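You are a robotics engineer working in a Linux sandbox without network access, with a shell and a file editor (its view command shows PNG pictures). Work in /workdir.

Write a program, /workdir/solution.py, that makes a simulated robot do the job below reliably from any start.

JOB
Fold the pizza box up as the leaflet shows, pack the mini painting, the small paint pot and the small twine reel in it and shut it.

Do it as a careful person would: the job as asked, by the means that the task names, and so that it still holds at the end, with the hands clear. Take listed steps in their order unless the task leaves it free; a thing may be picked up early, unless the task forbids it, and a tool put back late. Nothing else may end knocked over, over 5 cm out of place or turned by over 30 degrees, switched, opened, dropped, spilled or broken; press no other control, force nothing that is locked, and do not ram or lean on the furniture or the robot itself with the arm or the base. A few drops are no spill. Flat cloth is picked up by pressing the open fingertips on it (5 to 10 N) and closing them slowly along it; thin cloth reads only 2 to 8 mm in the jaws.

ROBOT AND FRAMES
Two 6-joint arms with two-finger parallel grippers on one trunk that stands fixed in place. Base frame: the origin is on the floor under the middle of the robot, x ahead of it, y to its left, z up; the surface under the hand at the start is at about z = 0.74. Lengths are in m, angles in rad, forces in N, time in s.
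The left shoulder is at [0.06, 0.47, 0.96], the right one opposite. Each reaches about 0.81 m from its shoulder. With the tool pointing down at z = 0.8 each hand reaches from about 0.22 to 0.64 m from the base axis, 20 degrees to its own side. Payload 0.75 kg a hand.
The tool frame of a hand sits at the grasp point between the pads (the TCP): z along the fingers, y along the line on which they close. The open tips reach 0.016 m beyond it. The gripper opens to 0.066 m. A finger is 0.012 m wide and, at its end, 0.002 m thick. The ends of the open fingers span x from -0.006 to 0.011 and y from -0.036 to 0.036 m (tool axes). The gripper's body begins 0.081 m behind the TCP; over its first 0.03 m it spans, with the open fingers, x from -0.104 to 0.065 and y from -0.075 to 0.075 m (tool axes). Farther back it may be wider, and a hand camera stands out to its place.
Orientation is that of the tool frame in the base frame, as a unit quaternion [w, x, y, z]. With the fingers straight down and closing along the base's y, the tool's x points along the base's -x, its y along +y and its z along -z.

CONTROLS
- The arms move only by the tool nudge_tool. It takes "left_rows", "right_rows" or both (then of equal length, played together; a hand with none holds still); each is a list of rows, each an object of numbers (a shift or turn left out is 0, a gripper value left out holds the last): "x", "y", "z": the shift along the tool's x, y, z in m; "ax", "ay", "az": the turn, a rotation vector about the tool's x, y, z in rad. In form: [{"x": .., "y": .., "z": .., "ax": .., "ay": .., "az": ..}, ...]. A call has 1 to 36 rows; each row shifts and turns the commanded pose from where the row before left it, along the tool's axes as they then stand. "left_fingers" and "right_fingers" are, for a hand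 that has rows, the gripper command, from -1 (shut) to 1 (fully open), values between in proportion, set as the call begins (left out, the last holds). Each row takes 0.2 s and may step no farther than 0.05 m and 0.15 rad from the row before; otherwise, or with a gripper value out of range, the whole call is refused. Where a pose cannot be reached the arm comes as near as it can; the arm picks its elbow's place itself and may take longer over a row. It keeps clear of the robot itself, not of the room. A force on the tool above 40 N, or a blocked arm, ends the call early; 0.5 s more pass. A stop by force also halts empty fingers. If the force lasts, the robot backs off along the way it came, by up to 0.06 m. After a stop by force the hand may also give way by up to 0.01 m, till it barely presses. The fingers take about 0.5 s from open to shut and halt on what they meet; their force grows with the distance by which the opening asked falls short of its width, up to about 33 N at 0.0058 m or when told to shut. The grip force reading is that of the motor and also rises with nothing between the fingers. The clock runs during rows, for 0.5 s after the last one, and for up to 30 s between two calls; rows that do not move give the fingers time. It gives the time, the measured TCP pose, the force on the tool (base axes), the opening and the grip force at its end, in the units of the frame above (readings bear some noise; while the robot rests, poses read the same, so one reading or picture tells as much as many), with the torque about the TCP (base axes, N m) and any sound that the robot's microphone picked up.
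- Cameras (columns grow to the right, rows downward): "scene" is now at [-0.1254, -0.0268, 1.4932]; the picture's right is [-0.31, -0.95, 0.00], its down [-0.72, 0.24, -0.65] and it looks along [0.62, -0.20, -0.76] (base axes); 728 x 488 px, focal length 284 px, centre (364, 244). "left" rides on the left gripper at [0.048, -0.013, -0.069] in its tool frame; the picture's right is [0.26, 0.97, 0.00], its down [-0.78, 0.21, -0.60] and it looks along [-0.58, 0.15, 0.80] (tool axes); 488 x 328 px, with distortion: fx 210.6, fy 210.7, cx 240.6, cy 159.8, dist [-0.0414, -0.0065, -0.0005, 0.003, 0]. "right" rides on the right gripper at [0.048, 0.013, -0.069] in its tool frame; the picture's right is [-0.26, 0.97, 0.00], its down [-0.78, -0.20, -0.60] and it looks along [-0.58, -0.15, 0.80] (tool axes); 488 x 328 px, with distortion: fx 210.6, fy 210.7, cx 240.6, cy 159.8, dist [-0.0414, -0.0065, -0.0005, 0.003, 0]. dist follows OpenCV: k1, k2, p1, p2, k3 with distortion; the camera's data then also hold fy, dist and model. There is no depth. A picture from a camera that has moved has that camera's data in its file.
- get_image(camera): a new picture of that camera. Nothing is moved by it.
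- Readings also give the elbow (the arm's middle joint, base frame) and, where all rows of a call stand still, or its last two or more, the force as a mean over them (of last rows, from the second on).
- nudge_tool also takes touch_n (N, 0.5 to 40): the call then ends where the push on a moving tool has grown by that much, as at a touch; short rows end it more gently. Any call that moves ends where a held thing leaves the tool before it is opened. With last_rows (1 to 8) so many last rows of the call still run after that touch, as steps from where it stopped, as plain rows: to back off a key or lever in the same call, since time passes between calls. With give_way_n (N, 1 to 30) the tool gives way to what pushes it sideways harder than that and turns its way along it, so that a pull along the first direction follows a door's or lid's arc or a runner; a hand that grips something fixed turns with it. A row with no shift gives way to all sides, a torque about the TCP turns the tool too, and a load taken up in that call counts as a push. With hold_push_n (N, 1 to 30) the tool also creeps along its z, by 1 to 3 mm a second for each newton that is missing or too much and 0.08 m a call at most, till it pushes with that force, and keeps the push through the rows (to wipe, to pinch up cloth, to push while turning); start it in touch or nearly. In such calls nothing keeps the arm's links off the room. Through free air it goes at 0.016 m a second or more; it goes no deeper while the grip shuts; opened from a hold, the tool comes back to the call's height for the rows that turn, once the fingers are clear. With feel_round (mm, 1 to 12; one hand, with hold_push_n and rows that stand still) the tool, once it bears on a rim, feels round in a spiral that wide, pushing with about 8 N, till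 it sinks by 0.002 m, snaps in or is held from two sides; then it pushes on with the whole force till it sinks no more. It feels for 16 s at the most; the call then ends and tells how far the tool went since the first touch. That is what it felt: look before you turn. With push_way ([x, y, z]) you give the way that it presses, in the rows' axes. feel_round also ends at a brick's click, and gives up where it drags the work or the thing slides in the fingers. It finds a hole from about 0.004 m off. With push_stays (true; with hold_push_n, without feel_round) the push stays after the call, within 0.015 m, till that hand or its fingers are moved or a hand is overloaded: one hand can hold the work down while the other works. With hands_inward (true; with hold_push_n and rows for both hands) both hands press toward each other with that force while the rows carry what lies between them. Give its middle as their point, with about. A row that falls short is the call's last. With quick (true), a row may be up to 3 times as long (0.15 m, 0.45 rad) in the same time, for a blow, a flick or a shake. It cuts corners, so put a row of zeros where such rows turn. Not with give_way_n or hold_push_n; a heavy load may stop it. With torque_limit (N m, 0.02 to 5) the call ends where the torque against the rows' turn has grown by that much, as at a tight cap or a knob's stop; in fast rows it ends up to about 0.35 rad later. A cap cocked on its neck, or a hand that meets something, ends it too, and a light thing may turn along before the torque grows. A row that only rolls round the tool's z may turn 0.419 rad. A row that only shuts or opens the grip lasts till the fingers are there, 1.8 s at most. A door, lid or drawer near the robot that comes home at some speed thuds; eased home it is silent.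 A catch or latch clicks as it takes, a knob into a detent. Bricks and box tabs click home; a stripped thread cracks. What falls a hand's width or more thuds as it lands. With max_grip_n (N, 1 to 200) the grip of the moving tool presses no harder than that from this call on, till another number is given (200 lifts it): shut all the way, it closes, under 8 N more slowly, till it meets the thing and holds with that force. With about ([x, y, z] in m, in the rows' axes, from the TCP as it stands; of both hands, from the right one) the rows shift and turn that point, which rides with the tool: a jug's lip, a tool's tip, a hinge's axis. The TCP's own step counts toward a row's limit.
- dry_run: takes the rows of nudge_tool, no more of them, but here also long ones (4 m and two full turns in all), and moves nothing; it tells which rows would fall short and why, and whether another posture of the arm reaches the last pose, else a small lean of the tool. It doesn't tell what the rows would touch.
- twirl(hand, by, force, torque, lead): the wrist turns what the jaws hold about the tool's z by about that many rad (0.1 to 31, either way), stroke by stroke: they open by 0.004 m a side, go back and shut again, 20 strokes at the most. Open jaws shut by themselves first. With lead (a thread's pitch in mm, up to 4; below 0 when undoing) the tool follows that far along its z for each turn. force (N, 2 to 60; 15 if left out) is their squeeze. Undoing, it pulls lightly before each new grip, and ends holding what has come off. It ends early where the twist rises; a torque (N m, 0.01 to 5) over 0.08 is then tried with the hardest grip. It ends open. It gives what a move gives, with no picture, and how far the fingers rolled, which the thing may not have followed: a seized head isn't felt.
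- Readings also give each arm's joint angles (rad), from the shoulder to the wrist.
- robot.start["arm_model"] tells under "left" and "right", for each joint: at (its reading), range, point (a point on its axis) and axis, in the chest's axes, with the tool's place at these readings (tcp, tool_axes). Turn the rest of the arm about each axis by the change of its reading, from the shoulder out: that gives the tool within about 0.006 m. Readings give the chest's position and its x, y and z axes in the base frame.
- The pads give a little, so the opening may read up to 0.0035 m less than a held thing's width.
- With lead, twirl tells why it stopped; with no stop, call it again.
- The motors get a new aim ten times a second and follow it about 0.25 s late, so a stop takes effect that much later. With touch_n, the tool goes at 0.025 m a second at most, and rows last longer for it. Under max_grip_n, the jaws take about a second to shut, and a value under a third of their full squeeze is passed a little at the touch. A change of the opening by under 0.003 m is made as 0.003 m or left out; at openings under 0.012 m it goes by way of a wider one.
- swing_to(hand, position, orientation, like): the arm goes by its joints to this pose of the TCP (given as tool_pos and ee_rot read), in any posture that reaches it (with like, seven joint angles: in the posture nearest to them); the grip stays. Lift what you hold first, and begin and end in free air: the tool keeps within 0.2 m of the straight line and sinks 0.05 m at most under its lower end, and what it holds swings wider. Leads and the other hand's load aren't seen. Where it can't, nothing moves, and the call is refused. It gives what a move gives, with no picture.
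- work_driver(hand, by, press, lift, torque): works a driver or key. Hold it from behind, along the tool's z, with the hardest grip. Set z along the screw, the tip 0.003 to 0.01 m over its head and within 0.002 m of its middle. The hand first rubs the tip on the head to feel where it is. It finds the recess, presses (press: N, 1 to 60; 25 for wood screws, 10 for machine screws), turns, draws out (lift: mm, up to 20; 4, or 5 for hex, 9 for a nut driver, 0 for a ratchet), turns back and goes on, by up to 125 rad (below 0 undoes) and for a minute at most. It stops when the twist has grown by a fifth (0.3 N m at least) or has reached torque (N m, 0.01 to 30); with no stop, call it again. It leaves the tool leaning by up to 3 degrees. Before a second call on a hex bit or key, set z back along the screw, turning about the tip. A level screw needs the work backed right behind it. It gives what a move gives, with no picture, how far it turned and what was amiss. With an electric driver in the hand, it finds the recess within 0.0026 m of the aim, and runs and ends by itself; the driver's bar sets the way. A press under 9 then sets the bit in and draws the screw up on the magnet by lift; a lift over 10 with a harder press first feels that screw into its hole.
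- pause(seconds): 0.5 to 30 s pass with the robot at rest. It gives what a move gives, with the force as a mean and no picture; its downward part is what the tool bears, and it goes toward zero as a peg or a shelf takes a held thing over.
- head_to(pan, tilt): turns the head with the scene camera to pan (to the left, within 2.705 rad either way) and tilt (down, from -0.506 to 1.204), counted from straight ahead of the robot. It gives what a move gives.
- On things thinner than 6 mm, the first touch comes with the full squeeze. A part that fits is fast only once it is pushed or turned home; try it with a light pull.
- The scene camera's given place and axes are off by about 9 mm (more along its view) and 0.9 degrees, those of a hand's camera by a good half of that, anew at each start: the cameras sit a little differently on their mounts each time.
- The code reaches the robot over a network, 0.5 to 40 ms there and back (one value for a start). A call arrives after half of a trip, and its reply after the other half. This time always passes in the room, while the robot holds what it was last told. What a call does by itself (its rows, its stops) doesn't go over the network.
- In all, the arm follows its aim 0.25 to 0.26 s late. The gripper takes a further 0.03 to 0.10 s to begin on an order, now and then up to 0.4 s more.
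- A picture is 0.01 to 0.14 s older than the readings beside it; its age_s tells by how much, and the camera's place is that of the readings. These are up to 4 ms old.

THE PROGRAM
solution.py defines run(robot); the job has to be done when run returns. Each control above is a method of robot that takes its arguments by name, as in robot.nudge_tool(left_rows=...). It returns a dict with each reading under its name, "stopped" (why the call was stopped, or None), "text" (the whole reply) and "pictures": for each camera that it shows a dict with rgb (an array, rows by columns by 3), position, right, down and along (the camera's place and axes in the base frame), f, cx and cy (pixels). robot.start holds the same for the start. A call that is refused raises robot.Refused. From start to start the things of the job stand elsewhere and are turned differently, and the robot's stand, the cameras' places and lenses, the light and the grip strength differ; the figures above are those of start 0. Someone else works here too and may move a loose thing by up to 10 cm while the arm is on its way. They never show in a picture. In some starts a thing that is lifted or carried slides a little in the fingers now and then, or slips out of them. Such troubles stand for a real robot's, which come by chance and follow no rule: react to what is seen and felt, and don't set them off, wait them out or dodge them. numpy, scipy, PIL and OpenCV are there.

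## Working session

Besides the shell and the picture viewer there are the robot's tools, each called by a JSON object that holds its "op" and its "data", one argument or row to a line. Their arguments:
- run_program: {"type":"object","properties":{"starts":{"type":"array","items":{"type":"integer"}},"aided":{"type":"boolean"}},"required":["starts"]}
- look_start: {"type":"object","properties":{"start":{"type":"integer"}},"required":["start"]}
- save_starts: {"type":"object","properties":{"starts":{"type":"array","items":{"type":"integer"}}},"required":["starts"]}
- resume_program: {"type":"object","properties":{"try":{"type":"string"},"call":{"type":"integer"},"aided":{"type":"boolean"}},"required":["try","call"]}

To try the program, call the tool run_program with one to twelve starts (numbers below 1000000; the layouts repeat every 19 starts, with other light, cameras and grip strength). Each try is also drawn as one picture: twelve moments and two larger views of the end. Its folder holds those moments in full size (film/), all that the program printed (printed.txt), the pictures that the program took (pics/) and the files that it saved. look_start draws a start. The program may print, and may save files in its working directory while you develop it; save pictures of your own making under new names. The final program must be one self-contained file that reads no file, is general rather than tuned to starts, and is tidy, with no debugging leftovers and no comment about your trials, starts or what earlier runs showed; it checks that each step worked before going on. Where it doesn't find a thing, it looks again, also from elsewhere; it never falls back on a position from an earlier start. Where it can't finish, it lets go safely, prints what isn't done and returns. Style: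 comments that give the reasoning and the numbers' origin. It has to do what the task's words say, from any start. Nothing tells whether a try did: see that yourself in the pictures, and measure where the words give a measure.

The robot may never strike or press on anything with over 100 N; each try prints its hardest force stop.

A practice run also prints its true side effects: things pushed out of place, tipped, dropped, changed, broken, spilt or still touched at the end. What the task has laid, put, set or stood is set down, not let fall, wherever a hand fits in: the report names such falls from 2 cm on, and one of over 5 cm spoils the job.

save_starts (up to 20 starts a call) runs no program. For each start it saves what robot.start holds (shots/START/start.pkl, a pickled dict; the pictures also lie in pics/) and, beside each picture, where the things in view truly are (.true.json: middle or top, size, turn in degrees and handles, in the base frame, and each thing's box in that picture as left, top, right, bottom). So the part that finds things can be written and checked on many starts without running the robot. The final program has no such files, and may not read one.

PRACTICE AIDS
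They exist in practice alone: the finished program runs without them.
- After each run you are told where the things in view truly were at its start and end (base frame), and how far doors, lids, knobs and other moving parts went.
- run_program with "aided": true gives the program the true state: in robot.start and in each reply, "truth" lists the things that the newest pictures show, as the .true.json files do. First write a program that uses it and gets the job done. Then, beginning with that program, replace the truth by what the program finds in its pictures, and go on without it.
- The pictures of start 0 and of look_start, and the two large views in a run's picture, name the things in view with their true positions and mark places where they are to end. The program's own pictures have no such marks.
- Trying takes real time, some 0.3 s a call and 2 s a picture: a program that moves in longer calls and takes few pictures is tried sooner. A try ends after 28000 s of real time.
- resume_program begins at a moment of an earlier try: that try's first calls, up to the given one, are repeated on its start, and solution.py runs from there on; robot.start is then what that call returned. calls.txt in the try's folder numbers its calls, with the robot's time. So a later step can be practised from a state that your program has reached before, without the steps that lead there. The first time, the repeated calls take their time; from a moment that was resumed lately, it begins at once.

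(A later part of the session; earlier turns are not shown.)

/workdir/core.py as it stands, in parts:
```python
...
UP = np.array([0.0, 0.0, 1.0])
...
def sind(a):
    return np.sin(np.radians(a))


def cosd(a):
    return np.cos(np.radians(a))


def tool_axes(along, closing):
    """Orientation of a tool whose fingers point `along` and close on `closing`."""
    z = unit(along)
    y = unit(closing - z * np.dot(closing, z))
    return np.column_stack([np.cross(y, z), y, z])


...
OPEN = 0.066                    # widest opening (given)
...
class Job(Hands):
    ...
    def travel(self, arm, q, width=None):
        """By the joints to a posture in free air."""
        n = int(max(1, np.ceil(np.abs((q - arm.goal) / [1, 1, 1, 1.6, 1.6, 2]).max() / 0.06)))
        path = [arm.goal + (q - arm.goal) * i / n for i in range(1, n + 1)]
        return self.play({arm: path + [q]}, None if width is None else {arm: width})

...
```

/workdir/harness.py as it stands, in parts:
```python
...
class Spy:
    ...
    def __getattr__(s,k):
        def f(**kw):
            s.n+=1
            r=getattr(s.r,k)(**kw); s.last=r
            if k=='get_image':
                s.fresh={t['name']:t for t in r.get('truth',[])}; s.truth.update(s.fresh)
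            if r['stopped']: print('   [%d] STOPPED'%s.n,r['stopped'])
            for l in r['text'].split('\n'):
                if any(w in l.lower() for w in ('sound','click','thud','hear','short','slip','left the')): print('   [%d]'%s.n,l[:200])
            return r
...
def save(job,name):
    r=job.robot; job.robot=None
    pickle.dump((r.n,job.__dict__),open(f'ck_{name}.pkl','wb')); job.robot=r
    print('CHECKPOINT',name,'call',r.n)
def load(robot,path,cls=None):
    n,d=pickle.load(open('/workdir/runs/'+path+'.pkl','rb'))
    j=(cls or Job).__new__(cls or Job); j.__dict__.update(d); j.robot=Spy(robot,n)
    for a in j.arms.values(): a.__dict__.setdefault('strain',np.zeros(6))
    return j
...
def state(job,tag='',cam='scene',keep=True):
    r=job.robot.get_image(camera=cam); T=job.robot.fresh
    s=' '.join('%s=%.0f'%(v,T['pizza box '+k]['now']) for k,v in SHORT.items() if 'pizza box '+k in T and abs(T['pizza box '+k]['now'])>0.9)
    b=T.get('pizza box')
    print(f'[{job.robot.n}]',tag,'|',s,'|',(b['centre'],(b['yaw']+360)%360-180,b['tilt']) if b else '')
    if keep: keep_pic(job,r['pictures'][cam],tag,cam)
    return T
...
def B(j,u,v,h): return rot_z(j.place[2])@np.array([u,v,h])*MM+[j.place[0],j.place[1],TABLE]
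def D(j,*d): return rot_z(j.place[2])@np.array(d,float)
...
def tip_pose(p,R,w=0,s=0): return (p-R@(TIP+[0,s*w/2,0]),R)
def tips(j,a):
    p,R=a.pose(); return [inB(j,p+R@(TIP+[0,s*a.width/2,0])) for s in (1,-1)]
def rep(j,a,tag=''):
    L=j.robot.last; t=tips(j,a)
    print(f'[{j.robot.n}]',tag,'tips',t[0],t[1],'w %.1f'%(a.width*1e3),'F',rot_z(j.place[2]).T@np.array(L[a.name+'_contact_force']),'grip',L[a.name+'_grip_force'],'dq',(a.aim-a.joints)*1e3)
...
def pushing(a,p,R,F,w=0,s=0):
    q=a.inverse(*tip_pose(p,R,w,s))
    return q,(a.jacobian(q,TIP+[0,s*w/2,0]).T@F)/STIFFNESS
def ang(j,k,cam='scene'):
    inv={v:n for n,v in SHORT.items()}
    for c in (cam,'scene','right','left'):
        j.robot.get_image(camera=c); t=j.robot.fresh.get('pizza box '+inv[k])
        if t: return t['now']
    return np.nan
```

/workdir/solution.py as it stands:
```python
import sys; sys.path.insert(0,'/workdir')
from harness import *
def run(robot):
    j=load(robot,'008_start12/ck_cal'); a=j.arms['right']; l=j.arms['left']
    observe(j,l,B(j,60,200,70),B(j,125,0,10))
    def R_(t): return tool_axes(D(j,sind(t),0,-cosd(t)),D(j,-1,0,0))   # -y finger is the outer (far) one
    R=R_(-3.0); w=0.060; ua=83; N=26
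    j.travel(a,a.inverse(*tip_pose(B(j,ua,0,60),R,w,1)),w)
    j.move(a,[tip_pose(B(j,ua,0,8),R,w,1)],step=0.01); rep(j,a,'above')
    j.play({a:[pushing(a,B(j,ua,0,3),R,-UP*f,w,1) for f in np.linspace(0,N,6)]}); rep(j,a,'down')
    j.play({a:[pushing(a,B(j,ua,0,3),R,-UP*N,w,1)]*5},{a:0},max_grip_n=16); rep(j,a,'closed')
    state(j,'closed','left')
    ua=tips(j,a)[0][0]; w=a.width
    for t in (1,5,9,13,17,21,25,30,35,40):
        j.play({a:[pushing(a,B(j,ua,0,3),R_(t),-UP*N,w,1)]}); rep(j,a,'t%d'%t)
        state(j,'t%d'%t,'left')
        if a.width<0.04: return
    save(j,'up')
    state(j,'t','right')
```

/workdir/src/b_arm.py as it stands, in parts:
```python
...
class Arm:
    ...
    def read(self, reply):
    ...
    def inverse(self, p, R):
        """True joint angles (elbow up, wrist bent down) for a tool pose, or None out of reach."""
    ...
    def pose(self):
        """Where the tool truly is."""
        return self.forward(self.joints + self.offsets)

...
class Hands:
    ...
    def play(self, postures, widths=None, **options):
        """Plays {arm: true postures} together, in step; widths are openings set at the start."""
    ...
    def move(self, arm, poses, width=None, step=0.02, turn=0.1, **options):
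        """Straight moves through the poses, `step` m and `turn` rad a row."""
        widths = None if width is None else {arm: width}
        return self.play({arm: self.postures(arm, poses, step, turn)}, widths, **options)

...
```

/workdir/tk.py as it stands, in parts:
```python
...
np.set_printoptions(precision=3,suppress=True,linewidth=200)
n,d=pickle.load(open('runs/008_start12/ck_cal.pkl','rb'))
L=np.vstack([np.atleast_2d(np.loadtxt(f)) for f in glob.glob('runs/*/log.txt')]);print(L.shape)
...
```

{"op": "resume_program", "data": {
  "try": "008_start12",
  "call": 34,
  "aided": true
}}

```text
start 12: the program ran to its end; ended at 101 s after 27 calls; force stops 1, the hardest at 40 N; side effects: kit box is still touched; picture: runs/019_start12/film.png
truly, at the start (base frame, m): pizza box middle [0.368, -0.109, 0.741], turned 165.0 degrees; mini painting middle [0.455, 0.193, 0.752], turned -92.0 degrees; pizza box inside top [0.367, -0.11, 0.743], turned 165.0 degrees; small paint pot middle [0.365, 0.197, 0.754], turned -92.0 degrees; small twine reel middle [0.288, 0.199, 0.754], turned -92.0 degrees; pizza box right side middle [0.256, -0.079, 0.741], turned to 0.0 degrees (shut 90.0, open 0.0); pizza box right front ear middle [0.287, 0.039, 0.741], turned to -0.0 degrees (shut 90.0, open 0.0); pizza box front wall middle [0.399, 0.008, 0.741], turned to -0.0 degrees (shut 90.0, open 0.0); pizza box right back ear middle [0.226, -0.196, 0.741], turned to 0.0 degrees (shut 90.0, open 0.0); pizza box wall top middle [0.406, 0.034, 0.741], turned to -0.0 degrees (shut 90.0, open 0.0); pizza box inner wall middle [0.412, 0.06, 0.741], turned to 0.0 degrees (shut 90.0, open 0.0); pizza box back wall middle [0.337, -0.226, 0.741],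 turned to -0.0 degrees (shut 90.0, open 0.0); pizza box left side middle [0.48, -0.138, 0.741], turned to 0.0 degrees (shut 90.0, open 0.0); pizza box left front ear middle [0.511, -0.02, 0.741], turned to -0.0 degrees (shut 90.0, open 0.0); pizza box left back ear middle [0.449, -0.255, 0.741], turned to 0.0 degrees (shut 90.0, open 0.0); kit tray middle [0.375, 0.196, 0.745], turned -92.0 degrees
truly, at the end (base frame, m): pizza box middle [0.368, -0.11, 0.741], turned 165.0 degrees; mini painting middle [0.455, 0.193, 0.752], turned -92.0 degrees; pizza box inside top [0.368, -0.111, 0.743], turned 165.0 degrees; small paint pot middle [0.365, 0.197, 0.754], turned -92.0 degrees; small twine reel middle [0.288, 0.199, 0.754], turned -92.0 degrees; pizza box left side middle [0.48, -0.139, 0.742], turned to 0.3 degrees (shut 90.0, open 0.0); pizza box left front ear middle [0.511, -0.021, 0.742], turned to 0.0 degrees (shut 90.0, open 0.0); pizza box front wall middle [0.399, 0.007, 0.742], turned to 0.0 degrees (shut 90.0, open 0.0); pizza box wall top middle [0.406, 0.034, 0.742], turned to -0.0 degrees (shut 90.0, open 0.0); pizza box inner wall middle [0.413, 0.06, 0.742], turned to -0.0 degrees (shut 90.0, open 0.0); pizza box left back ear middle [0.449, -0.255, 0.742], turned to 0.1 degrees (shut 90.0, open 0.0); pizza box back wall middle [0.338, -0.226, 0.741], turned to 0.1 degrees (shut 90.0, open 0.0); box leaflet middle [0.643, -0.112, 0.873], turned -87.0 degrees; pizza box right front ear middle [0.288, 0.038, 0.742], turned to -0.0 degrees (shut 90.0, open 0.0); pizza box right side middle [0.256, -0.08, 0.742], turned to -0.0 degrees (shut 90.0, open 0.0); kit tray middle [0.375, 0.196, 0.745], turned -92.0 degrees
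truly, parts that move: pizza box right side turns from 90 (shut) to 0 (open) degrees: 0 at the start, 0 to 0 on the way, -0 at the end; pizza box right front ear turns from 90 (shut) to 0 (open) degrees: -0 at the start, -0 to -0 on the way, -0 at the end; pizza box front wall turns from 90 (shut) to 0 (open) degrees: -0 at the start, -0 to -0 on the way, 0 at the end; pizza box right back ear turns from 90 (shut) to 0 (open) degrees: 0 at the start, 0 to 0 on the way, 0 at the end; pizza box wall top turns from 90 (shut) to 0 (open) degrees: -0 at the start, -0 to -0 on the way, -0 at the end; pizza box inner wall turns from 90 (shut) to 0 (open) degrees: 0 at the start, 0 to 0 on the way, -0 at the end; pizza box back wall turns from 90 (shut) to 0 (open) degrees: -0 at the start, -0 to 0.1 on the way, 0.1 at the end; pizza box left side turns from 90 (shut) to 0 (open) degrees: 0 at the start, 0 to 0.3 on the way, 0.3 at the end
[37] above tips [83.7  0.8  8.3] [143.8   1.2   5.6] w 60.1 F [0.6 2.2 2.3] grip 0.0 dq [-0.5 -8.6  6.9  4.6 -5.3 -1.6]
[38] down tips [83.6  0.3  3.2] [143.3   0.7   0.5] w 59.8 F [-3.7 -4.5 33.5] grip 0.0 dq [  0.2  42.   23.8  -6.5 -13.6  -0.3]
   [39] STOPPED stopped in row 1 (right hand): the force on the tool passed its limit at 40 N (the readings are from after the stop); the commanded pose is now the measured one
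[39] closed tips [84.9  0.6  3.3] [141.    1.1   0.6] w 56.1 F [3.8 5.1 5. ] grip 3.6 dq [0. 0. 0. 0. 0. 0.]
[40] closed |  | ([0.369, -0.109, 0.741], -15.0, 0)
[41] t1 tips [84.8  0.4  3.5] [143.4   0.6   5. ] w 58.6 F [ 7.1  8.6 10.3] grip 0.0 dq [ 1.4 13.4 23.4 -2.3 -4.5  3.1]
[42] t1 |  | ([0.369, -0.109, 0.741], -15.0, 0)
[43] t5 tips [84.7  0.2  3.4] [143.1  -0.2   8.7] w 58.6 F [ 6.1 10.2  9.1] grip 0.1 dq [ 2.2 10.3 30.4  0.2 -8.6 -6.5]
[44] t5 |  | ([0.369, -0.109, 0.741], -15.0, 0)
[45] t9 tips [84.5  0.2  3.4] [142.1  -0.3  12.5] w 58.3 F [ 7.8 10.2 10.4] grip 0.1 dq [  3.1   8.7  35.3  -0.6 -10.7  -4.4]
[46] t9 |  | ([0.369, -0.109, 0.741], -15.0, 0)
[47] t13 tips [84.5 -0.2  3.7] [141.3  -1.2  16.8] w 58.3 F [ 7.  10.4  9. ] grip 0.0 dq [ 4.5 12.  31.4  0.5 -5.  -9.9]
[48] t13 |  | ([0.369, -0.109, 0.741], -15.0, 0)
[49] t17 tips [84.2 -0.5  3.8] [139.7  -1.3  20.8] w 58.0 F [ 5.9 11.1  9.2] grip 0.0 dq [ 4.  15.7 25.4  4.9  2.1 -8. ]
[50] t17 |  | ([0.368, -0.11, 0.741], -15.0, 0)
[51] t21 tips [84.2 -0.5  3.8] [138.3  -1.3  24.6] w 58.0 F [ 5.3 10.8 10.3] grip 0.1 dq [ 3.9 15.7 26.4  7.9  0.7 -8.2]
[52] t21 |  | ([0.368, -0.11, 0.741], -15.0, 0)
[53] t25 tips [84.1 -0.4  4. ] [136.7  -1.5  28.4] w 58.0 F [ 5.8 10.1 10.5] grip 0.0 dq [ 3.5 14.3 30.9  8.1 -8.4 -9.1]
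[54] t25 |  | ([0.368, -0.11, 0.741], -15.0, 0)
[55] t30 tips [84.1 -0.6  4.2] [134.1  -1.8  32.9] w 57.7 F [ 4.   7.6 10.6] grip 0.1 dq [ 5.5 19.9 21.4 11.7 -2.3 -9.7]
[56] t30 |  | ([0.368, -0.11, 0.741], -15.0, 0)
[57] t35 tips [84.2 -0.5  4.4] [131.7  -1.   37.2] w 57.7 F [ 1.1  0.5 15.4] grip 0.0 dq [ 7.1 21.8 20.  13.  -5.7  6.3]
[58] t35 |  | ([0.368, -0.11, 0.741], -15.0, 0)
[59] t40 tips [84.1 -0.1  4.4] [128.1   0.2  40.6] w 57.0 F [-2.2 -2.5 25.3] grip 0.0 dq [ 6.1 48.8 22.3 14.6 -9.6 21. ]
[60] t40 |  | ([0.368, -0.11, 0.741], -15.0, 0)
CHECKPOINT up call 60
[61] t |  | ([0.368, -0.11, 0.741], -15.0, 0)
```

```bash
cd /workdir && sed -i 's/R=R_(-3.0); w=0.060; ua=83; N=26/R=R_(-2.3); w=0.060; ua=83; N=22/' solution.py
```

```text
(no output)
```

{"op": "resume_program", "data": {
  "try": "008_start12",
  "call": 34,
  "aided": true
}}

```text
start 12: the program ran to its end; ended at 100 s after 12 calls; force stops 0; side effects: kit box is still touched; picture: runs/020_start12/film.png
truly, at the start (base frame, m): pizza box middle [0.368, -0.109, 0.741], turned 165.0 degrees; mini painting middle [0.455, 0.193, 0.752], turned -92.0 degrees; pizza box inside top [0.367, -0.11, 0.743], turned 165.0 degrees; small paint pot middle [0.365, 0.197, 0.754], turned -92.0 degrees; small twine reel middle [0.288, 0.199, 0.754], turned -92.0 degrees; pizza box right side middle [0.256, -0.079, 0.741], turned to 0.0 degrees (shut 90.0, open 0.0); pizza box right front ear middle [0.287, 0.039, 0.741], turned to -0.0 degrees (shut 90.0, open 0.0); pizza box front wall middle [0.399, 0.008, 0.741], turned to -0.0 degrees (shut 90.0, open 0.0); pizza box right back ear middle [0.226, -0.196, 0.741], turned to 0.0 degrees (shut 90.0, open 0.0); pizza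 box wall top middle [0.406, 0.034, 0.741], turned to -0.0 degrees (shut 90.0, open 0.0); pizza box inner wall middle [0.412, 0.06, 0.741], turned to 0.0 degrees (shut 90.0, open 0.0); pizza box back wall middle [0.337, -0.226, 0.741], turned to -0.0 degrees (shut 90.0, open 0.0); pizza box left side middle [0.48, -0.138, 0.741], turned to 0.0 degrees (shut 90.0, open 0.0); pizza box left front ear middle [0.511, -0.02, 0.741], turned to -0.0 degrees (shut 90.0, open 0.0); pizza box left back ear middle [0.449, -0.255, 0.741], turned to 0.0 degrees (shut 90.0, open 0.0); kit tray middle [0.375, 0.196, 0.745], turned -92.0 degrees
truly, at the end (base frame, m): pizza box middle [0.371, -0.109, 0.741], turned 165.0 degrees; mini painting middle [0.455, 0.193, 0.752], turned -92.0 degrees; pizza box inside top [0.371, -0.111, 0.743], turned 165.0 degrees; small paint pot middle [0.365, 0.197, 0.754], turned -92.0 degrees; small twine reel middle [0.288, 0.199, 0.754], turned -92.0 degrees; pizza box left side middle [0.483, -0.139, 0.742], turned to 0.4 degrees (shut 90.0, open 0.0); pizza box left front ear middle [0.515, -0.021, 0.742], turned to -0.0 degrees (shut 90.0, open 0.0); pizza box front wall middle [0.403, 0.007, 0.742], turned to 0.0 degrees (shut 90.0, open 0.0); pizza box wall top middle [0.41, 0.034, 0.742], turned to -0.0 degrees (shut 90.0, open 0.0); pizza box inner wall middle [0.417, 0.06, 0.742], turned to -0.0 degrees (shut 90.0, open 0.0); pizza box left back ear middle [0.452, -0.255, 0.742], turned to 0.1 degrees (shut 90.0, open 0.0); pizza box back wall middle [0.34, -0.226, 0.741], turned to 0.1 degrees (shut 90.0, open 0.0); box leaflet middle [0.643, -0.112, 0.873], turned -87.0 degrees; pizza box right front ear middle [0.292, 0.039, 0.742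], turned to 0.0 degrees (shut 90.0, open 0.0); pizza box right side middle [0.26, -0.079, 0.742], turned to -0.0 degrees (shut 90.0, open 0.0); kit tray middle [0.375, 0.196, 0.745], turned -92.0 degrees
truly, parts that move: pizza box right side turns from 90 (shut) to 0 (open) degrees: 0 at the start, 0 to 0 on the way, -0 at the end; pizza box right front ear turns from 90 (shut) to 0 (open) degrees: -0 at the start, -0 to -0 on the way, 0 at the end; pizza box front wall turns from 90 (shut) to 0 (open) degrees: -0 at the start, -0 to -0 on the way, 0 at the end; pizza box right back ear turns from 90 (shut) to 0 (open) degrees: 0 at the start, 0 to 0 on the way, 0 at the end; pizza box wall top turns from 90 (shut) to 0 (open) degrees: -0 at the start, -0 to -0 on the way, -0 at the end; pizza box inner wall turns from 90 (shut) to 0 (open) degrees: 0 at the start, 0 to 0 on the way, -0 at the end; pizza box back wall turns from 90 (shut) to 0 (open) degrees: -0 at the start, -0 to 0.1 on the way, 0.1 at the end; pizza box left side turns from 90 (shut) to 0 (open) degrees: 0 at the start, 0 to 8.7 on the way, 0.4 at the end
[37] above tips [83.8  1.1  7.6] [143.8   1.4   5.5] w 60.1 F [0.7 2.2 2.2] grip 0.0 dq [ -0.2 -13.7  14.2   3.2 -11.1  -2.7]
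[38] down tips [83.6  0.7  3.2] [143.7   1.1   1.3] w 60.1 F [ 1.4  1.9 28.9] grip 0.6 dq [ -0.2  33.3  23.2  -3.9 -12.1  -1.2]
[39] closed tips [84.   0.8  3.1] [139.4   1.4   0.9] w 55.5 F [-4.6 -4.4 30.9] grip 14.6 dq [ -1.4  31.9  24.8  -8.9 -18.1   1.8]
[40] closed |  | ([0.368, -0.109, 0.741], -15.0, 0)
[41] t1 tips [84.1  0.7  3.2] [139.3   1.3   4.4] w 55.2 F [ 4.1  5.6 16.8] grip 13.2 dq [ -0.2   1.6  27.   -3.5 -12.5   9.1]
[42] t1 | fS=4 | ([0.368, -0.109, 0.741], -15.0, 0)
[43] t5 tips [83.8  0.8  3.2] [138.8   1.4   8. ] w 55.2 F [ 4.4  7.  15.6] grip 16.7 dq [  0.3   0.2  30.8  -3.7 -12.2  11.7]
[44] t5 | fS=9 | ([0.368, -0.109, 0.741], -15.0, 0)
[45] t9 tips [91.3  0.7  3.6] [116.4   1.    7.4] w 25.4 F [-2.8 -3.5 15.6] grip 0.1 dq [-10.7   3.9  17.2  -1.3  -8.6   1.1]
[46] t9 |  | ([0.371, -0.109, 0.741], -15.0, 0)
```

```bash
cd /workdir && cat > solution.py <<'EOF'
import sys; sys.path.insert(0,'/workdir')
from harness import *
def run(robot):
    j=load(robot,'008_start12/ck_cal'); a=j.arms['right']; l=j.arms['left']
    def R_(t): return tool_axes(D(j,0,-sind(t),-cosd(t)),D(j,0,1,0))   # -y finger is the outer one
    R=R_(-2.0); w=0.066; va=-86; N=20; u=116
    A=B(j,u,va,3)
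    j.travel(a,a.inverse(*tip_pose(A+UP*0.06,R,w,1)),w)
    j.move(a,[tip_pose(A+UP*0.005,R,w,1)],step=0.01); rep(j,a,'above')
    j.play({a:[pushing(a,A,R,-UP*f,w,1) for f in np.linspace(0,N,6)]}); rep(j,a,'down')
    j.play({a:[pushing(a,A,R,-UP*N,w,1)]*5},{a:0},max_grip_n=10); rep(j,a,'closed')
    state(j,'closed','right')
    A=B(j,*tips(j,a)[0][:2],3); w=a.width
    for t in (1,5,9,13,17,21,25,30,35,40):
        j.play({a:[pushing(a,A,R_(t),-UP*N,w,1)]}); rep(j,a,'t%d'%t)
        state(j,'t%d'%t,'right')
        if a.width<0.04: return
    save(j,'up')
    j.play({a:[a.goal]*2},{a:OPEN},max_grip_n=200)
    j.move(a,[(a.pose()[0]+UP*0.08,R_(30))])
    state(j,'t','right');state(j,'t','scene')
EOF
```

```text
(no output)
```

{"op": "resume_program", "data": {
  "try": "008_start12",
  "call": 34,
  "aided": true
}}

```text
start 12: the program ran to its end; ended at 104 s after 29 calls; force stops 0; side effects: none; picture: runs/021_start12/film.png
truly, at the start (base frame, m): pizza box middle [0.368, -0.109, 0.741], turned 165.0 degrees; mini painting middle [0.455, 0.193, 0.752], turned -92.0 degrees; pizza box inside top [0.367, -0.11, 0.743], turned 165.0 degrees; small paint pot middle [0.365, 0.197, 0.754], turned -92.0 degrees; small twine reel middle [0.288, 0.199, 0.754], turned -92.0 degrees; pizza box right side middle [0.256, -0.079, 0.741], turned to 0.0 degrees (shut 90.0, open 0.0); pizza box right front ear middle [0.287, 0.039, 0.741], turned to -0.0 degrees (shut 90.0, open 0.0); pizza box front wall middle [0.399, 0.008, 0.741], turned to -0.0 degrees (shut 90.0, open 0.0); pizza box right back ear middle [0.226, -0.196, 0.741], turned to 0.0 degrees (shut 90.0, open 0.0); pizza box wall top middle [0.406, 0.034, 0.741], turned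 to -0.0 degrees (shut 90.0, open 0.0); pizza box inner wall middle [0.412, 0.06, 0.741], turned to 0.0 degrees (shut 90.0, open 0.0); pizza box back wall middle [0.337, -0.226, 0.741], turned to -0.0 degrees (shut 90.0, open 0.0); pizza box left side middle [0.48, -0.138, 0.741], turned to 0.0 degrees (shut 90.0, open 0.0); pizza box left front ear middle [0.511, -0.02, 0.741], turned to -0.0 degrees (shut 90.0, open 0.0); pizza box left back ear middle [0.449, -0.255, 0.741], turned to 0.0 degrees (shut 90.0, open 0.0); kit tray middle [0.375, 0.196, 0.745], turned -92.0 degrees
truly, at the end (base frame, m): pizza box middle [0.369, -0.108, 0.742], turned 166.0 degrees; mini painting middle [0.455, 0.193, 0.752], turned -92.0 degrees; pizza box inside top [0.369, -0.109, 0.743], turned 166.0 degrees; small paint pot middle [0.365, 0.197, 0.754], turned -92.0 degrees; small twine reel middle [0.288, 0.199, 0.754], turned -92.0 degrees; pizza box left back ear middle [0.451, -0.252, 0.75], turned to 19.3 degrees (shut 90.0, open 0.0); pizza box left side middle [0.481, -0.137, 0.741], turned to -0.0 degrees (shut 90.0, open 0.0); pizza box back wall middle [0.339, -0.225, 0.742], turned to 0.0 degrees (shut 90.0, open 0.0); pizza box left lid wing middle [0.412, -0.366, 0.742], turned to 0.0 degrees (shut 90.0, open 0.0); pizza box lid middle [0.31, -0.337, 0.742], turned to -0.0 degrees (shut 90.0, open 0.0); box leaflet middle [0.643, -0.112, 0.873], turned -87.0 degrees; pizza box left front ear middle [0.512, -0.018, 0.742], turned to 0.0 degrees (shut 90.0, open 0.0); pizza box right back ear middle [0.227, -0.195, 0.742], turned to 0.1 degrees (shut 90.0, open 0.0); pizza box front wall middle [0.399, 0.009, 0.742], turned to 0.0 degrees (shut 90.0, open 0.0);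 pizza box right side middle [0.257, -0.079, 0.741], turned to -0.0 degrees (shut 90.0, open 0.0); pizza box right lid wing middle [0.207, -0.313, 0.742], turned to -0.0 degrees (shut 90.0, open 0.0)
truly, parts that move: pizza box right side turns from 90 (shut) to 0 (open) degrees: 0 at the start, 0 to 0 on the way, -0 at the end; pizza box right front ear turns from 90 (shut) to 0 (open) degrees: -0 at the start, -0 to -0 on the way, -0 at the end; pizza box front wall turns from 90 (shut) to 0 (open) degrees: -0 at the start, -0 to -0 on the way, 0 at the end; pizza box right back ear turns from 90 (shut) to 0 (open) degrees: 0 at the start, 0 to 0.1 on the way, 0.1 at the end; pizza box wall top turns from 90 (shut) to 0 (open) degrees: -0 at the start, -0 to -0 on the way, -0 at the end; pizza box inner wall turns from 90 (shut) to 0 (open) degrees: 0 at the start, 0 to 0 on the way, 0 at the end; pizza box back wall turns from 90 (shut) to 0 (open) degrees: -0 at the start, -0 to 0.1 on the way, 0 at the end; pizza box left side turns from 90 (shut) to 0 (open) degrees: 0 at the start, -0.2 to 0 on the way, -0 at the end
[36] above tips [116.  -85.    7.6] [ 116.5 -150.9    5.6] w 66.0 F [1.7 2.  2.2] grip 0.1 dq [-2.1 -7.6  6.1  5.8 -6.  -6.6]
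[37] down tips [115.8 -85.7   3. ] [ 115.9 -151.7    0.8] w 66.0 F [ 4.5  4.9 20.6] grip 0.3 dq [ 1.5 26.4 24.7 -8.6 10.1 -3.3]
[38] closed tips [115.5 -86.3   2.8] [ 115.5 -148.8    0.6] w 62.6 F [ 3.9  5.1 22.1] grip 8.9 dq [-0.9 25.9 24.7 -8.6 13.1 -8.3]
[39] closed |  | ([0.367, -0.109, 0.742], -15.0, 0)
[40] t1 tips [115.5 -86.4   3. ] [ 115.4 -148.7    4. ] w 62.3 F [-2.9 -2.1 21.6] grip 9.0 dq [ 1.8 29.4  3.  -5.9 16.5 -0.2]
[41] t1 | fBE=4 | ([0.367, -0.109, 0.742], -15.0, 0)
[42] t5 tips [115.6 -86.5   3.1] [ 115.5 -148.2    8.5] w 62.0 F [-4.9 -4.6 22.3] grip 8.8 dq [ 3.9 25.7 10.3 -9.7  1.8  6.4]
[43] t5 | fBE=8 | ([0.367, -0.109, 0.742], -15.0, 0)
[44] t9 tips [115.7 -86.6   3.2] [ 115.6 -147.5   13.1] w 61.7 F [-5.2 -4.8 23.1] grip 9.4 dq [ 2.7 23.  15.  -5.  -9.9  4.2]
[45] t9 | fBE=13 | ([0.367, -0.109, 0.742], -15.0, 0)
[46] t13 tips [115.8 -86.4   3.3] [ 115.7 -146.6   16.8] w 61.7 F [-6.9 -7.8 24.8] grip 7.9 dq [ 5.2 27.3  5.9 -8.1 -2.   8.3]
[47] t13 | fBE=17 | ([0.367, -0.109, 0.742], -15.0, 0)
[48] t17 tips [115.9 -86.3   3.6] [ 115.7 -145.1   21.2] w 61.4 F [-6.1 -6.4 23. ] grip 8.1 dq [ 3.6 29.4  2.3 -2.  -3.8  4.2]
[49] t17 | fBE=22 | ([0.367, -0.109, 0.742], -15.0, 0)
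[50] t21 tips [115.9 -86.6   3.7] [ 115.9 -143.5   25.2] w 60.8 F [-6.3 -8.9 24. ] grip 8.6 dq [ 3.  29.1  1.6  1.8 -9.5  4.1]
[51] t21 | fBE=26 | ([0.367, -0.109, 0.742], -15.0, 0)
[52] t25 tips [116.2 -86.4   3.9] [ 116.2 -141.4   28.9] w 60.5 F [ -8.9 -10.1  26.7] grip 9.5 dq [  3.9  30.1  -0.2   2.3 -12.    5.8]
[53] t25 | fBE=31 | ([0.367, -0.109, 0.742], -15.0, 0)
[54] t30 tips [116.3 -86.3   3.8] [ 116.3 -138.3   33.4] w 59.8 F [-10.1 -11.4  26.1] grip 8.8 dq [  3.7  26.3   4.9   4.3 -23.8   7.9]
[55] t30 | fBE=36 | ([0.367, -0.109, 0.742], -15.0, 0)
[56] t35 tips [116.5 -87.1   4.2] [ 116.4 -135.4   37.4] w 58.6 F [-11.5 -14.5  28.3] grip 8.3 dq [  4.8  27.5   1.6   5.8 -28.1   6.2]
[57] t35 | fBE=42 | ([0.367, -0.109, 0.742], -15.0, 0)
[58] t40 tips [116.6 -86.8   4.6] [ 116.6 -131.5   41.6] w 58.0 F [-10.  -11.7  30.2] grip 8.4 dq [  3.3  25.2   4.8  10.6 -37.1   1.1]
[59] t40 | fBE=47 | ([0.367, -0.109, 0.742], -15.0, 0)
CHECKPOINT up call 59
[62] t | fBE=19 | ([0.369, -0.108, 0.742], -14.0, 0)
[63] t | fBE=19 | ([0.369, -0.108, 0.742], -14.0, 0)
```

```bash
cd /workdir && cat > solution.py <<'EOF'
import sys; sys.path.insert(0,'/workdir')
from harness import *
def run(robot):
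    j=load(robot,'021_start12/ck_up'); a=j.arms['right']; l=j.arms['left']
    Rl=tool_axes(D(j,0,-sind(35),-cosd(35)),D(j,1,0,0))
    j.travel(l,l.inverse(*tip_pose(B(j,90,70,50),Rl)),OPEN)
    j.move(l,[tip_pose(B(j,90,70,8),Rl)],step=0.01)
    j.play({l:[pushing(l,B(j,90,70,5.8),Rl,-UP*f) for f in (0,4,8,12,16,20)]})
    R=tool_axes(D(j,0,0,-1),D(j,0,1,0)); u=116
    j.play({a:[a.goal]*2},{a:OPEN},max_grip_n=200)
    j.move(a,[tip_pose(B(j,u,-80,60),R,OPEN,1),tip_pose(B(j,u,-165,60),R)]); state(j,'free','right')
    j.move(a,[tip_pose(B(j,u,-165,6),R)],width=0)
    for t in (60,75,90,105,120,135,150,165):
        # fingertip 30 mm from the crease, on the ear's outer face
        R1=tool_axes(D(j,0,sind(25),-cosd(25)),D(j,0,1,0))
        path=[tip_pose(B(j,u,-92.9-30*cosd(s)-4*sind(s),1.5+30*sind(s)-4*cosd(s)),R1) for s in range(max(15,t-60),t+1,15)]
        j.move(a,path,step=0.01); x=ang(j,'fBE'); rep(j,a)
        j.move(a,path[::-1][1:],step=0.01); print('pushed',x,'rest',ang(j,'fBE'))
        state(j,'t%d'%t,'left')
    j.robot.pause(seconds=30); print('later',ang(j,'fBE'))
EOF
```

```text
(no output)
```

{"op": "resume_program", "data": {
  "try": "021_start12",
  "call": 59,
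  "aided": true
}}

```text
start 12: the program crashed; ended at 117 s after 9 calls; force stops 1, the hardest at 57 N; side effects: none; picture: runs/022_start12/film.png
truly, at the start (base frame, m): pizza box middle [0.368, -0.109, 0.741], turned 165.0 degrees; mini painting middle [0.455, 0.193, 0.752], turned -92.0 degrees; pizza box inside top [0.367, -0.11, 0.743], turned 165.0 degrees; small paint pot middle [0.365, 0.197, 0.754], turned -92.0 degrees; small twine reel middle [0.288, 0.199, 0.754], turned -92.0 degrees; pizza box right side middle [0.256, -0.079, 0.741], turned to 0.0 degrees (shut 90.0, open 0.0); pizza box right front ear middle [0.287, 0.039, 0.741], turned to -0.0 degrees (shut 90.0, open 0.0); pizza box front wall middle [0.399, 0.008, 0.741], turned to -0.0 degrees (shut 90.0, open 0.0); pizza box right back ear middle [0.226, -0.196, 0.741], turned to 0.0 degrees (shut 90.0, open 0.0); pizza box wall top middle [0.406, 0.034, 0.741], turned to -0.0 degrees (shut 90.0, open 0.0); pizza box inner wall middle [0.412, 0.06, 0.741], turned to 0.0 degrees (shut 90.0, open 0.0); pizza box back wall middle [0.337, -0.226, 0.741], turned to -0.0 degrees (shut 90.0, open 0.0); pizza box left side middle [0.48, -0.138, 0.741], turned to 0.0 degrees (shut 90.0, open 0.0); pizza box left front ear middle [0.511, -0.02, 0.741], turned to -0.0 degrees (shut 90.0, open 0.0); pizza box left back ear middle [0.449, -0.255, 0.741], turned to 0.0 degrees (shut 90.0, open 0.0); kit tray middle [0.375, 0.196, 0.745], turned -92.0 degrees
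truly, at the end (base frame, m): pizza box middle [0.368, -0.087, 0.742], turned 170.0 degrees; mini painting middle [0.455, 0.193, 0.752], turned -92.0 degrees; pizza box inside top [0.368, -0.089, 0.743], turned 170.0 degrees; small paint pot middle [0.365, 0.197, 0.754], turned -92.0 degrees; small twine reel middle [0.288, 0.199, 0.754], turned -92.0 degrees; pizza box left back ear middle [0.461, -0.223, 0.753], turned to 24.8 degrees (shut 90.0, open 0.0); pizza box left front ear middle [0.503, 0.013, 0.742], turned to 0.0 degrees (shut 90.0, open 0.0); pizza box left side middle [0.482, -0.107, 0.742], turned to 0.0 degrees (shut 90.0, open 0.0); pizza box left lid wing middle [0.43, -0.342, 0.742], turned to -0.2 degrees (shut 90.0, open 0.0); pizza box front wall middle [0.389, 0.032, 0.742], turned to 0.0 degrees (shut 90.0, open 0.0); pizza box back wall middle [0.347, -0.206, 0.742], turned to -0.0 degrees (shut 90.0, open 0.0); pizza box wall top middle [0.394, 0.059, 0.742], turned to -0.0 degrees (shut 90.0, open 0.0); pizza box lid middle [0.326, -0.32, 0.742], turned to 0.0 degrees (shut 90.0, open 0.0); pizza box inner wall middle [0.399, 0.085, 0.742], turned to -0.0 degrees (shut 90.0, open 0.0); box leaflet middle [0.643, -0.112, 0.873], turned -87.0 degrees; pizza box right front ear middle [0.276, 0.054, 0.742], turned to 0.0 degrees (shut 90.0, open 0.0)
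truly, parts that move: pizza box right side turns from 90 (shut) to 0 (open) degrees: 0 at the start, 0 to 0 on the way, -0 at the end; pizza box right front ear turns from 90 (shut) to 0 (open) degrees: -0 at the start, -0 to -0 on the way, 0 at the end; pizza box front wall turns from 90 (shut) to 0 (open) degrees: -0 at the start, -0 to -0 on the way, 0 at the end; pizza box right back ear turns from 90 (shut) to 0 (open) degrees: 0 at the start, 0 to 0.1 on the way, 0.1 at the end; pizza box wall top turns from 90 (shut) to 0 (open) degrees: -0 at the start, -0 to -0 on the way, -0 at the end; pizza box inner wall turns from 90 (shut) to 0 (open) degrees: 0 at the start, 0 to 0 on the way, -0 at the end; pizza box back wall turns from 90 (shut) to 0 (open) degrees: -0 at the start, -0.1 to 0.2 on the way, -0 at the end; pizza box left side turns from 90 (shut) to 0 (open) degrees: 0 at the start, -0.2 to 0 on the way, 0 at the end
   [60] left hand out of reach, approached as far as the arm can: row 31 (row 31: joint 2 at its end (1 is at the shoulder); short by 0.018 m and 0.035 rad)
   [61] left hand out of reach, approached as far as the arm can: row 4 (row 4: joint 2 at its end (1 is at the shoulder); short by 0.009 m and 0.0 rad)
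   [62] left hand out of reach, approached as far as the arm can: row 2 (row 2: the arm would meet the other arm; short by 0.01 m and 0.017 rad)
   [63] right hand out of reach, approached as far as the arm can: row 1 (row 1: the arm would meet the other arm; short by 0.04 m and 0.035 rad)
[65] free | fBE=21 | ([0.365, -0.109, 0.741], -15.0, 0)
   [66] STOPPED stopped in row 3 (right hand): the force on the tool passed its limit at 57 N (the readings are from after the stop); the commanded pose is now the measured one
Traceback (most recent call last):
  File "solution.py", line 17, in run
    j.move(a,path,step=0.01); x=ang(j,'fBE'); rep(j,a)
                                              ~~~^^^^^
  File "/workdir/harness.py", line 55, in rep
    print(f'[{j.robot.n}]',tag,'tips',t[0],t[1],'w %.1f'%(a.width*1e3),'F',rot_z(j.place[2]).T@np.array(L[a.name+'_contact_force']),'grip',L[a.name+'_grip_force'],'dq',(a.aim-a.joints)*1e3)
                                                                                                        ~^^^^^^^^^^^^^^^^^^^^^^^^^
KeyError: 'right_contact_force'
```

```bash
cd /workdir && python3 - <<'EOF'
h=open('harness.py').read()
h=h.replace("r=getattr(s.r,k)(**kw); s.last=r","r=getattr(s.r,k)(**kw)\n            if k!='get_image': s.last=r")
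open('harness.py','w').write(h)
EOF
cat > solution.py <<'EOF'
import sys; sys.path.insert(0,'/workdir')
from harness import *
def run(robot):
    j=load(robot,'021_start12/ck_up'); a=j.arms['right']; l=j.arms['left']
    R=tool_axes(D(j,0,0,-1),D(j,0,1,0)); u=112
    j.play({a:[a.goal]*2},{a:OPEN},max_grip_n=200)
    j.move(a,[(a.pose()[0]+UP*0.06,a.pose()[1]),tip_pose(B(j,u,-175,80),R)]); state(j,'free','right')
    Rl=tool_axes(D(j,0,-sind(40),-cosd(40)),D(j,1,0,0))
    j.travel(l,l.inverse(*tip_pose(B(j,20,75,50),Rl)),OPEN)
    j.move(l,[tip_pose(B(j,20,75,8),Rl)],step=0.01)
    j.play({l:[pushing(l,B(j,20,75,6.1),Rl,-UP*f) for f in (0,4,8,12,16,20)]})
    R1=tool_axes(D(j,0,sind(25),-cosd(25)),D(j,0,1,0))
    j.move(a,[tip_pose(B(j,u,-160,50),R1)],width=0)
    j.move(a,[tip_pose(B(j,u,-160,6),R1)])
    for t in (60,75,90,105,120,135,150,165):
        path=[tip_pose(B(j,u,-92.9-30*cosd(s)-4*sind(s),1.5+30*sind(s)-4*cosd(s)),R1) for s in range(max(15,t-60),t+1,15)]
        j.move(a,path,step=0.01); x=ang(j,'fBE'); rep(j,a)
        j.move(a,path[::-1][1:],step=0.01); print('pushed',x,'rest',ang(j,'fBE'))
        state(j,'t%d'%t,'left')
    j.robot.pause(seconds=30); print('later',ang(j,'fBE'))
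EOF
```

```text
(no output)
```

{"op": "resume_program", "data": {
  "try": "021_start12",
  "call": 59,
  "aided": true
}}

```text
start 12: the program ran to its end; ended at 172 s after 50 calls; force stops 0; side effects: kit box is still touched; kit box left back ear is still touched; picture: runs/023_start12/film.png
truly, at the start (base frame, m): pizza box middle [0.368, -0.109, 0.741], turned 165.0 degrees; mini painting middle [0.455, 0.193, 0.752], turned -92.0 degrees; pizza box inside top [0.367, -0.11, 0.743], turned 165.0 degrees; small paint pot middle [0.365, 0.197, 0.754], turned -92.0 degrees; small twine reel middle [0.288, 0.199, 0.754], turned -92.0 degrees; pizza box right side middle [0.256, -0.079, 0.741], turned to 0.0 degrees (shut 90.0, open 0.0); pizza box right front ear middle [0.287, 0.039, 0.741], turned to -0.0 degrees (shut 90.0, open 0.0); pizza box front wall middle [0.399, 0.008, 0.741], turned to -0.0 degrees (shut 90.0, open 0.0); pizza box right back ear middle [0.226, -0.196, 0.741], turned to 0.0 degrees (shut 90.0, open 0.0); pizza box wall top middle [0.406, 0.034, 0.741], turned to -0.0 degrees (shut 90.0, open 0.0); pizza box inner wall middle [0.412, 0.06, 0.741], turned to 0.0 degrees (shut 90.0, open 0.0); pizza box back wall middle [0.337, -0.226, 0.741], turned to -0.0 degrees (shut 90.0, open 0.0); pizza box left side middle [0.48, -0.138, 0.741], turned to 0.0 degrees (shut 90.0, open 0.0); pizza box left front ear middle [0.511, -0.02, 0.741], turned to -0.0 degrees (shut 90.0, open 0.0); pizza box left back ear middle [0.449, -0.255, 0.741], turned to 0.0 degrees (shut 90.0, open 0.0); kit tray middle [0.375, 0.196, 0.745], turned -92.0 degrees
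truly, at the end (base frame, m): pizza box middle [0.373, -0.108, 0.741], turned 167.0 degrees; mini painting middle [0.455, 0.193, 0.752], turned -92.0 degrees; pizza box inside top [0.372, -0.109, 0.743], turned 167.0 degrees; small paint pot middle [0.365, 0.197, 0.754], turned -92.0 degrees; small twine reel middle [0.288, 0.199, 0.754], turned -92.0 degrees; pizza box left back ear middle [0.464, -0.225, 0.768], turned to 87.9 degrees (shut 90.0, open 0.0); pizza box front wall middle [0.399, 0.01, 0.742], turned to 0.0 degrees (shut 90.0, open 0.0); pizza box wall top middle [0.406, 0.037, 0.742], turned to -0.0 degrees (shut 90.0, open 0.0); pizza box inner wall middle [0.412, 0.063, 0.742], turned to -0.0 degrees (shut 90.0, open 0.0); pizza box left front ear middle [0.512, -0.014, 0.742], turned to 0.1 degrees (shut 90.0, open 0.0); pizza box left side middle [0.485, -0.134, 0.741], turned to 0.0 degrees (shut 90.0, open 0.0); pizza box back wall middle [0.346, -0.226, 0.741], turned to 0.0 degrees (shut 90.0, open 0.0); pizza box right front ear middle [0.287, 0.037, 0.742], turned to 0.0 degrees (shut 90.0, open 0.0); pizza box left lid wing middle [0.422, -0.365, 0.742], turned to 0.0 degrees (shut 90.0, open 0.0); pizza box right side middle [0.26, -0.082, 0.742], turned to 0.0 degrees (shut 90.0, open 0.0); pizza box lid middle [0.32, -0.338, 0.742], turned to -0.0 degrees (shut 90.0, open 0.0)
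truly, parts that move: pizza box right side turns from 90 (shut) to 0 (open) degrees: 0 at the start, 0 to 0 on the way, 0 at the end; pizza box right front ear turns from 90 (shut) to 0 (open) degrees: -0 at the start, -0 to -0 on the way, 0 at the end; pizza box front wall turns from 90 (shut) to 0 (open) degrees: -0 at the start, -0 to -0 on the way, 0 at the end; pizza box right back ear turns from 90 (shut) to 0 (open) degrees: 0 at the start, 0 to 0.1 on the way, 0.1 at the end; pizza box wall top turns from 90 (shut) to 0 (open) degrees: -0 at the start, -0 to -0 on the way, -0 at the end; pizza box inner wall turns from 90 (shut) to 0 (open) degrees: 0 at the start, 0 to 0 on the way, -0 at the end; pizza box back wall turns from 90 (shut) to 0 (open) degrees: -0 at the start, -0 to 0.1 on the way, 0 at the end; pizza box left side turns from 90 (shut) to 0 (open) degrees: 0 at the start, -0.2 to 0.1 on the way, 0 at the end
[62] free | fBE=19 | ([0.369, -0.108, 0.742], -15.0, 0)
[69]  tips [ 123.  -122.2   29.8] [ 123.  -122.2   29.8] w 0.0 F [-1.9 -7.9  3.1] grip 25.4 dq [ 35.7 -17.6 -14.6   3.4   0.6  12.6]
pushed 54.9 rest 49.5
[72] t60 | fBE=50 | ([0.373, -0.108, 0.741], -13.0, 0)
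[74]  tips [ 112.2 -106.6   28.4] [ 112.2 -106.6   28.4] w 0.0 F [-0.  -1.1 -6.3] grip 26.0 dq [  7.5 -31.4 -13.4  -3.6  -1.1   6.8]
pushed 70.6 rest 50.9
[77] t75 | fBE=51 | ([0.373, -0.108, 0.741], -13.0, 0)
[79]  tips [111.9 -98.6  30.4] [111.9 -98.6  30.4] w 0.0 F [-4.2 -4.5  1.8] grip 25.6 dq [  4.3  -4.3 -16.2  -1.6   5.1  -2.5]
pushed 79.5 rest 52.9
[82] t90 | fBE=53 | ([0.373, -0.108, 0.741], -13.0, 0)
[84]  tips [111.9 -90.7  30.4] [111.9 -90.7  30.4] w 0.0 F [-5.4 -5.2  3. ] grip 25.7 dq [  4.9  -4.2 -17.7  -6.1   6.8   8.9]
pushed 88.0 rest 58.4
[87] t105 | fBE=58 | ([0.373, -0.108, 0.741], -13.0, 0)
[89]  tips [113.3 -83.6  29.5] [113.3 -83.6  29.5] w 0.0 F [-6.  -6.2  2.8] grip 25.7 dq [  5.   -1.7 -15.7   6.1  -0.5  -3.2]
pushed 102.3 rest 63.8
[92] t120 | fBE=64 | ([0.373, -0.108, 0.741], -13.0, 0)
[94]  tips [114.  -76.4  24.6] [114.  -76.4  24.6] w 0.0 F [-6.  -5.3  3.5] grip 25.4 dq [ 7.5 -7.6 -9.8  1.6 -5.9  4.9]
pushed 119.6 rest 73.0
[97] t135 | fBE=73 | ([0.373, -0.108, 0.741], -13.0, 0)
[99]  tips [114.3 -69.3  20.7] [114.3 -69.3  20.7] w 0.0 F [-4.5 -4.8  3.7] grip 26.4 dq [ 5.1 -5.3 -6.9 11.9 -7.2 -4.6]
pushed 137.0 rest 82.2
[102] t150 | fBE=82 | ([0.373, -0.108, 0.741], -13.0, 0)
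[104]  tips [113.6 -66.5  14.7] [113.6 -66.5  14.7] w 0.0 F [-4.3 -4.4  4.2] grip 25.5 dq [  7.1  -1.2 -12.    8.2  -9.1  -3.1]
pushed 151.6 rest 89.0
[107] t165 | fBE=89 | ([0.373, -0.108, 0.741], -13.0, 0)
later 87.9
```

```bash
cd /workdir && python3 - <<'EOF'
s=open('solution.py').read()
i=s.index("    for t in (60,75")
s=s[:i]+'''    for t in (30,60,90,120,135,150,165,175):
        path=[tip_pose(B(j,u,-92.9-30*cosd(s)-4*sind(s),1.5+30*sind(s)-4*cosd(s)),R1) for s in list(range(15,t,15))+[t]]
        j.move(a,path,step=0.015); x=ang(j,'fBE')
        j.move(a,path[::-1][1:]+[tip_pose(B(j,u,-165,8),R1)],step=0.015); print('pushed',x,'rest',ang(j,'fBE'))
    j.robot.pause(seconds=30); print('later',ang(j,'fBE'))
    state(j,'t%d'%t,'left')
'''
open('solution.py','w').write(s)
EOF
```

```text
(no output)
```

{"op": "resume_program", "data": {
  "try": "021_start12",
  "call": 59,
  "aided": true
}}

```text
start 12: the program ran to its end; ended at 188 s after 43 calls; force stops 0; side effects: kit box is still touched; picture: runs/024_start12/film.png
truly, at the start (base frame, m): pizza box middle [0.368, -0.109, 0.741], turned 165.0 degrees; mini painting middle [0.455, 0.193, 0.752], turned -92.0 degrees; pizza box inside top [0.367, -0.11, 0.743], turned 165.0 degrees; small paint pot middle [0.365, 0.197, 0.754], turned -92.0 degrees; small twine reel middle [0.288, 0.199, 0.754], turned -92.0 degrees; pizza box right side middle [0.256, -0.079, 0.741], turned to 0.0 degrees (shut 90.0, open 0.0); pizza box right front ear middle [0.287, 0.039, 0.741], turned to -0.0 degrees (shut 90.0, open 0.0); pizza box front wall middle [0.399, 0.008, 0.741], turned to -0.0 degrees (shut 90.0, open 0.0); pizza box right back ear middle [0.226, -0.196, 0.741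], turned to 0.0 degrees (shut 90.0, open 0.0); pizza box wall top middle [0.406, 0.034, 0.741], turned to -0.0 degrees (shut 90.0, open 0.0); pizza box inner wall middle [0.412, 0.06, 0.741], turned to 0.0 degrees (shut 90.0, open 0.0); pizza box back wall middle [0.337, -0.226, 0.741], turned to -0.0 degrees (shut 90.0, open 0.0); pizza box left side middle [0.48, -0.138, 0.741], turned to 0.0 degrees (shut 90.0, open 0.0); pizza box left front ear middle [0.511, -0.02, 0.741], turned to -0.0 degrees (shut 90.0, open 0.0); pizza box left back ear middle [0.449, -0.255, 0.741], turned to 0.0 degrees (shut 90.0, open 0.0); kit tray middle [0.375, 0.196, 0.745], turned -92.0 degrees
truly, at the end (base frame, m): pizza box middle [0.376, -0.108, 0.741], turned 169.0 degrees; mini painting middle [0.455, 0.193, 0.752], turned -92.0 degrees; pizza box inside top [0.376, -0.109, 0.743], turned 169.0 degrees; small paint pot middle [0.365, 0.197, 0.754], turned -92.0 degrees; small twine reel middle [0.288, 0.199, 0.754], turned -92.0 degrees; pizza box front wall middle [0.399, 0.011, 0.742], turned to 0.1 degrees (shut 90.0, open 0.0); pizza box left lid wing middle [0.435, -0.363, 0.742], turned to 0.0 degrees (shut 90.0, open 0.0); pizza box wall top middle [0.404, 0.038, 0.742], turned to -0.0 degrees (shut 90.0, open 0.0); pizza box left back ear middle [0.471, -0.226, 0.768], turned to 80.4 degrees (shut 90.0, open 0.0); pizza box inner wall middle [0.41, 0.064, 0.742], turned to -0.0 degrees (shut 90.0, open 0.0); pizza box left front ear middle [0.513, -0.01, 0.742], turned to 0.1 degrees (shut 90.0, open 0.0); pizza box lid middle [0.331, -0.34, 0.742], turned to -0.0 degrees (shut 90.0, open 0.0); pizza box back wall middle [0.353, -0.226, 0.741], turned to 0.0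 degrees (shut 90.0, open 0.0); pizza box left side middle [0.49, -0.13, 0.742], turned to 0.0 degrees (shut 90.0, open 0.0); pizza box right front ear middle [0.286, 0.034, 0.742], turned to 0.0 degrees (shut 90.0, open 0.0); pizza box right side middle [0.263, -0.086, 0.742], turned to 0.0 degrees (shut 90.0, open 0.0)
truly, parts that move: pizza box right side turns from 90 (shut) to 0 (open) degrees: 0 at the start, 0 to 0 on the way, 0 at the end; pizza box right front ear turns from 90 (shut) to 0 (open) degrees: -0 at the start, -0 to -0 on the way, 0 at the end; pizza box front wall turns from 90 (shut) to 0 (open) degrees: -0 at the start, -0 to 0.1 on the way, 0.1 at the end; pizza box right back ear turns from 90 (shut) to 0 (open) degrees: 0 at the start, 0 to 0.1 on the way, 0.1 at the end; pizza box wall top turns from 90 (shut) to 0 (open) degrees: -0 at the start, -0 to -0 on the way, -0 at the end; pizza box inner wall turns from 90 (shut) to 0 (open) degrees: 0 at the start, 0 to 0 on the way, -0 at the end; pizza box back wall turns from 90 (shut) to 0 (open) degrees: -0 at the start, -0 to 0.1 on the way, 0 at the end; pizza box left side turns from 90 (shut) to 0 (open) degrees: 0 at the start, -0.2 to 0.8 on the way, 0 at the end
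[62] free | fBE=19 | ([0.369, -0.108, 0.742], -15.0, 0)
pushed 24.3 rest 20.8
pushed 48.9 rest 24.6
pushed 74.3 rest 35.1
pushed 93.1 rest 45.0
pushed 107.9 rest 52.7
pushed 124.2 rest 61.7
pushed 148.0 rest 74.4
pushed 157.5 rest 80.5
later 80.4
[102] t175 | fBE=80 | ([0.376, -0.108, 0.741], -11.0, 0)
```

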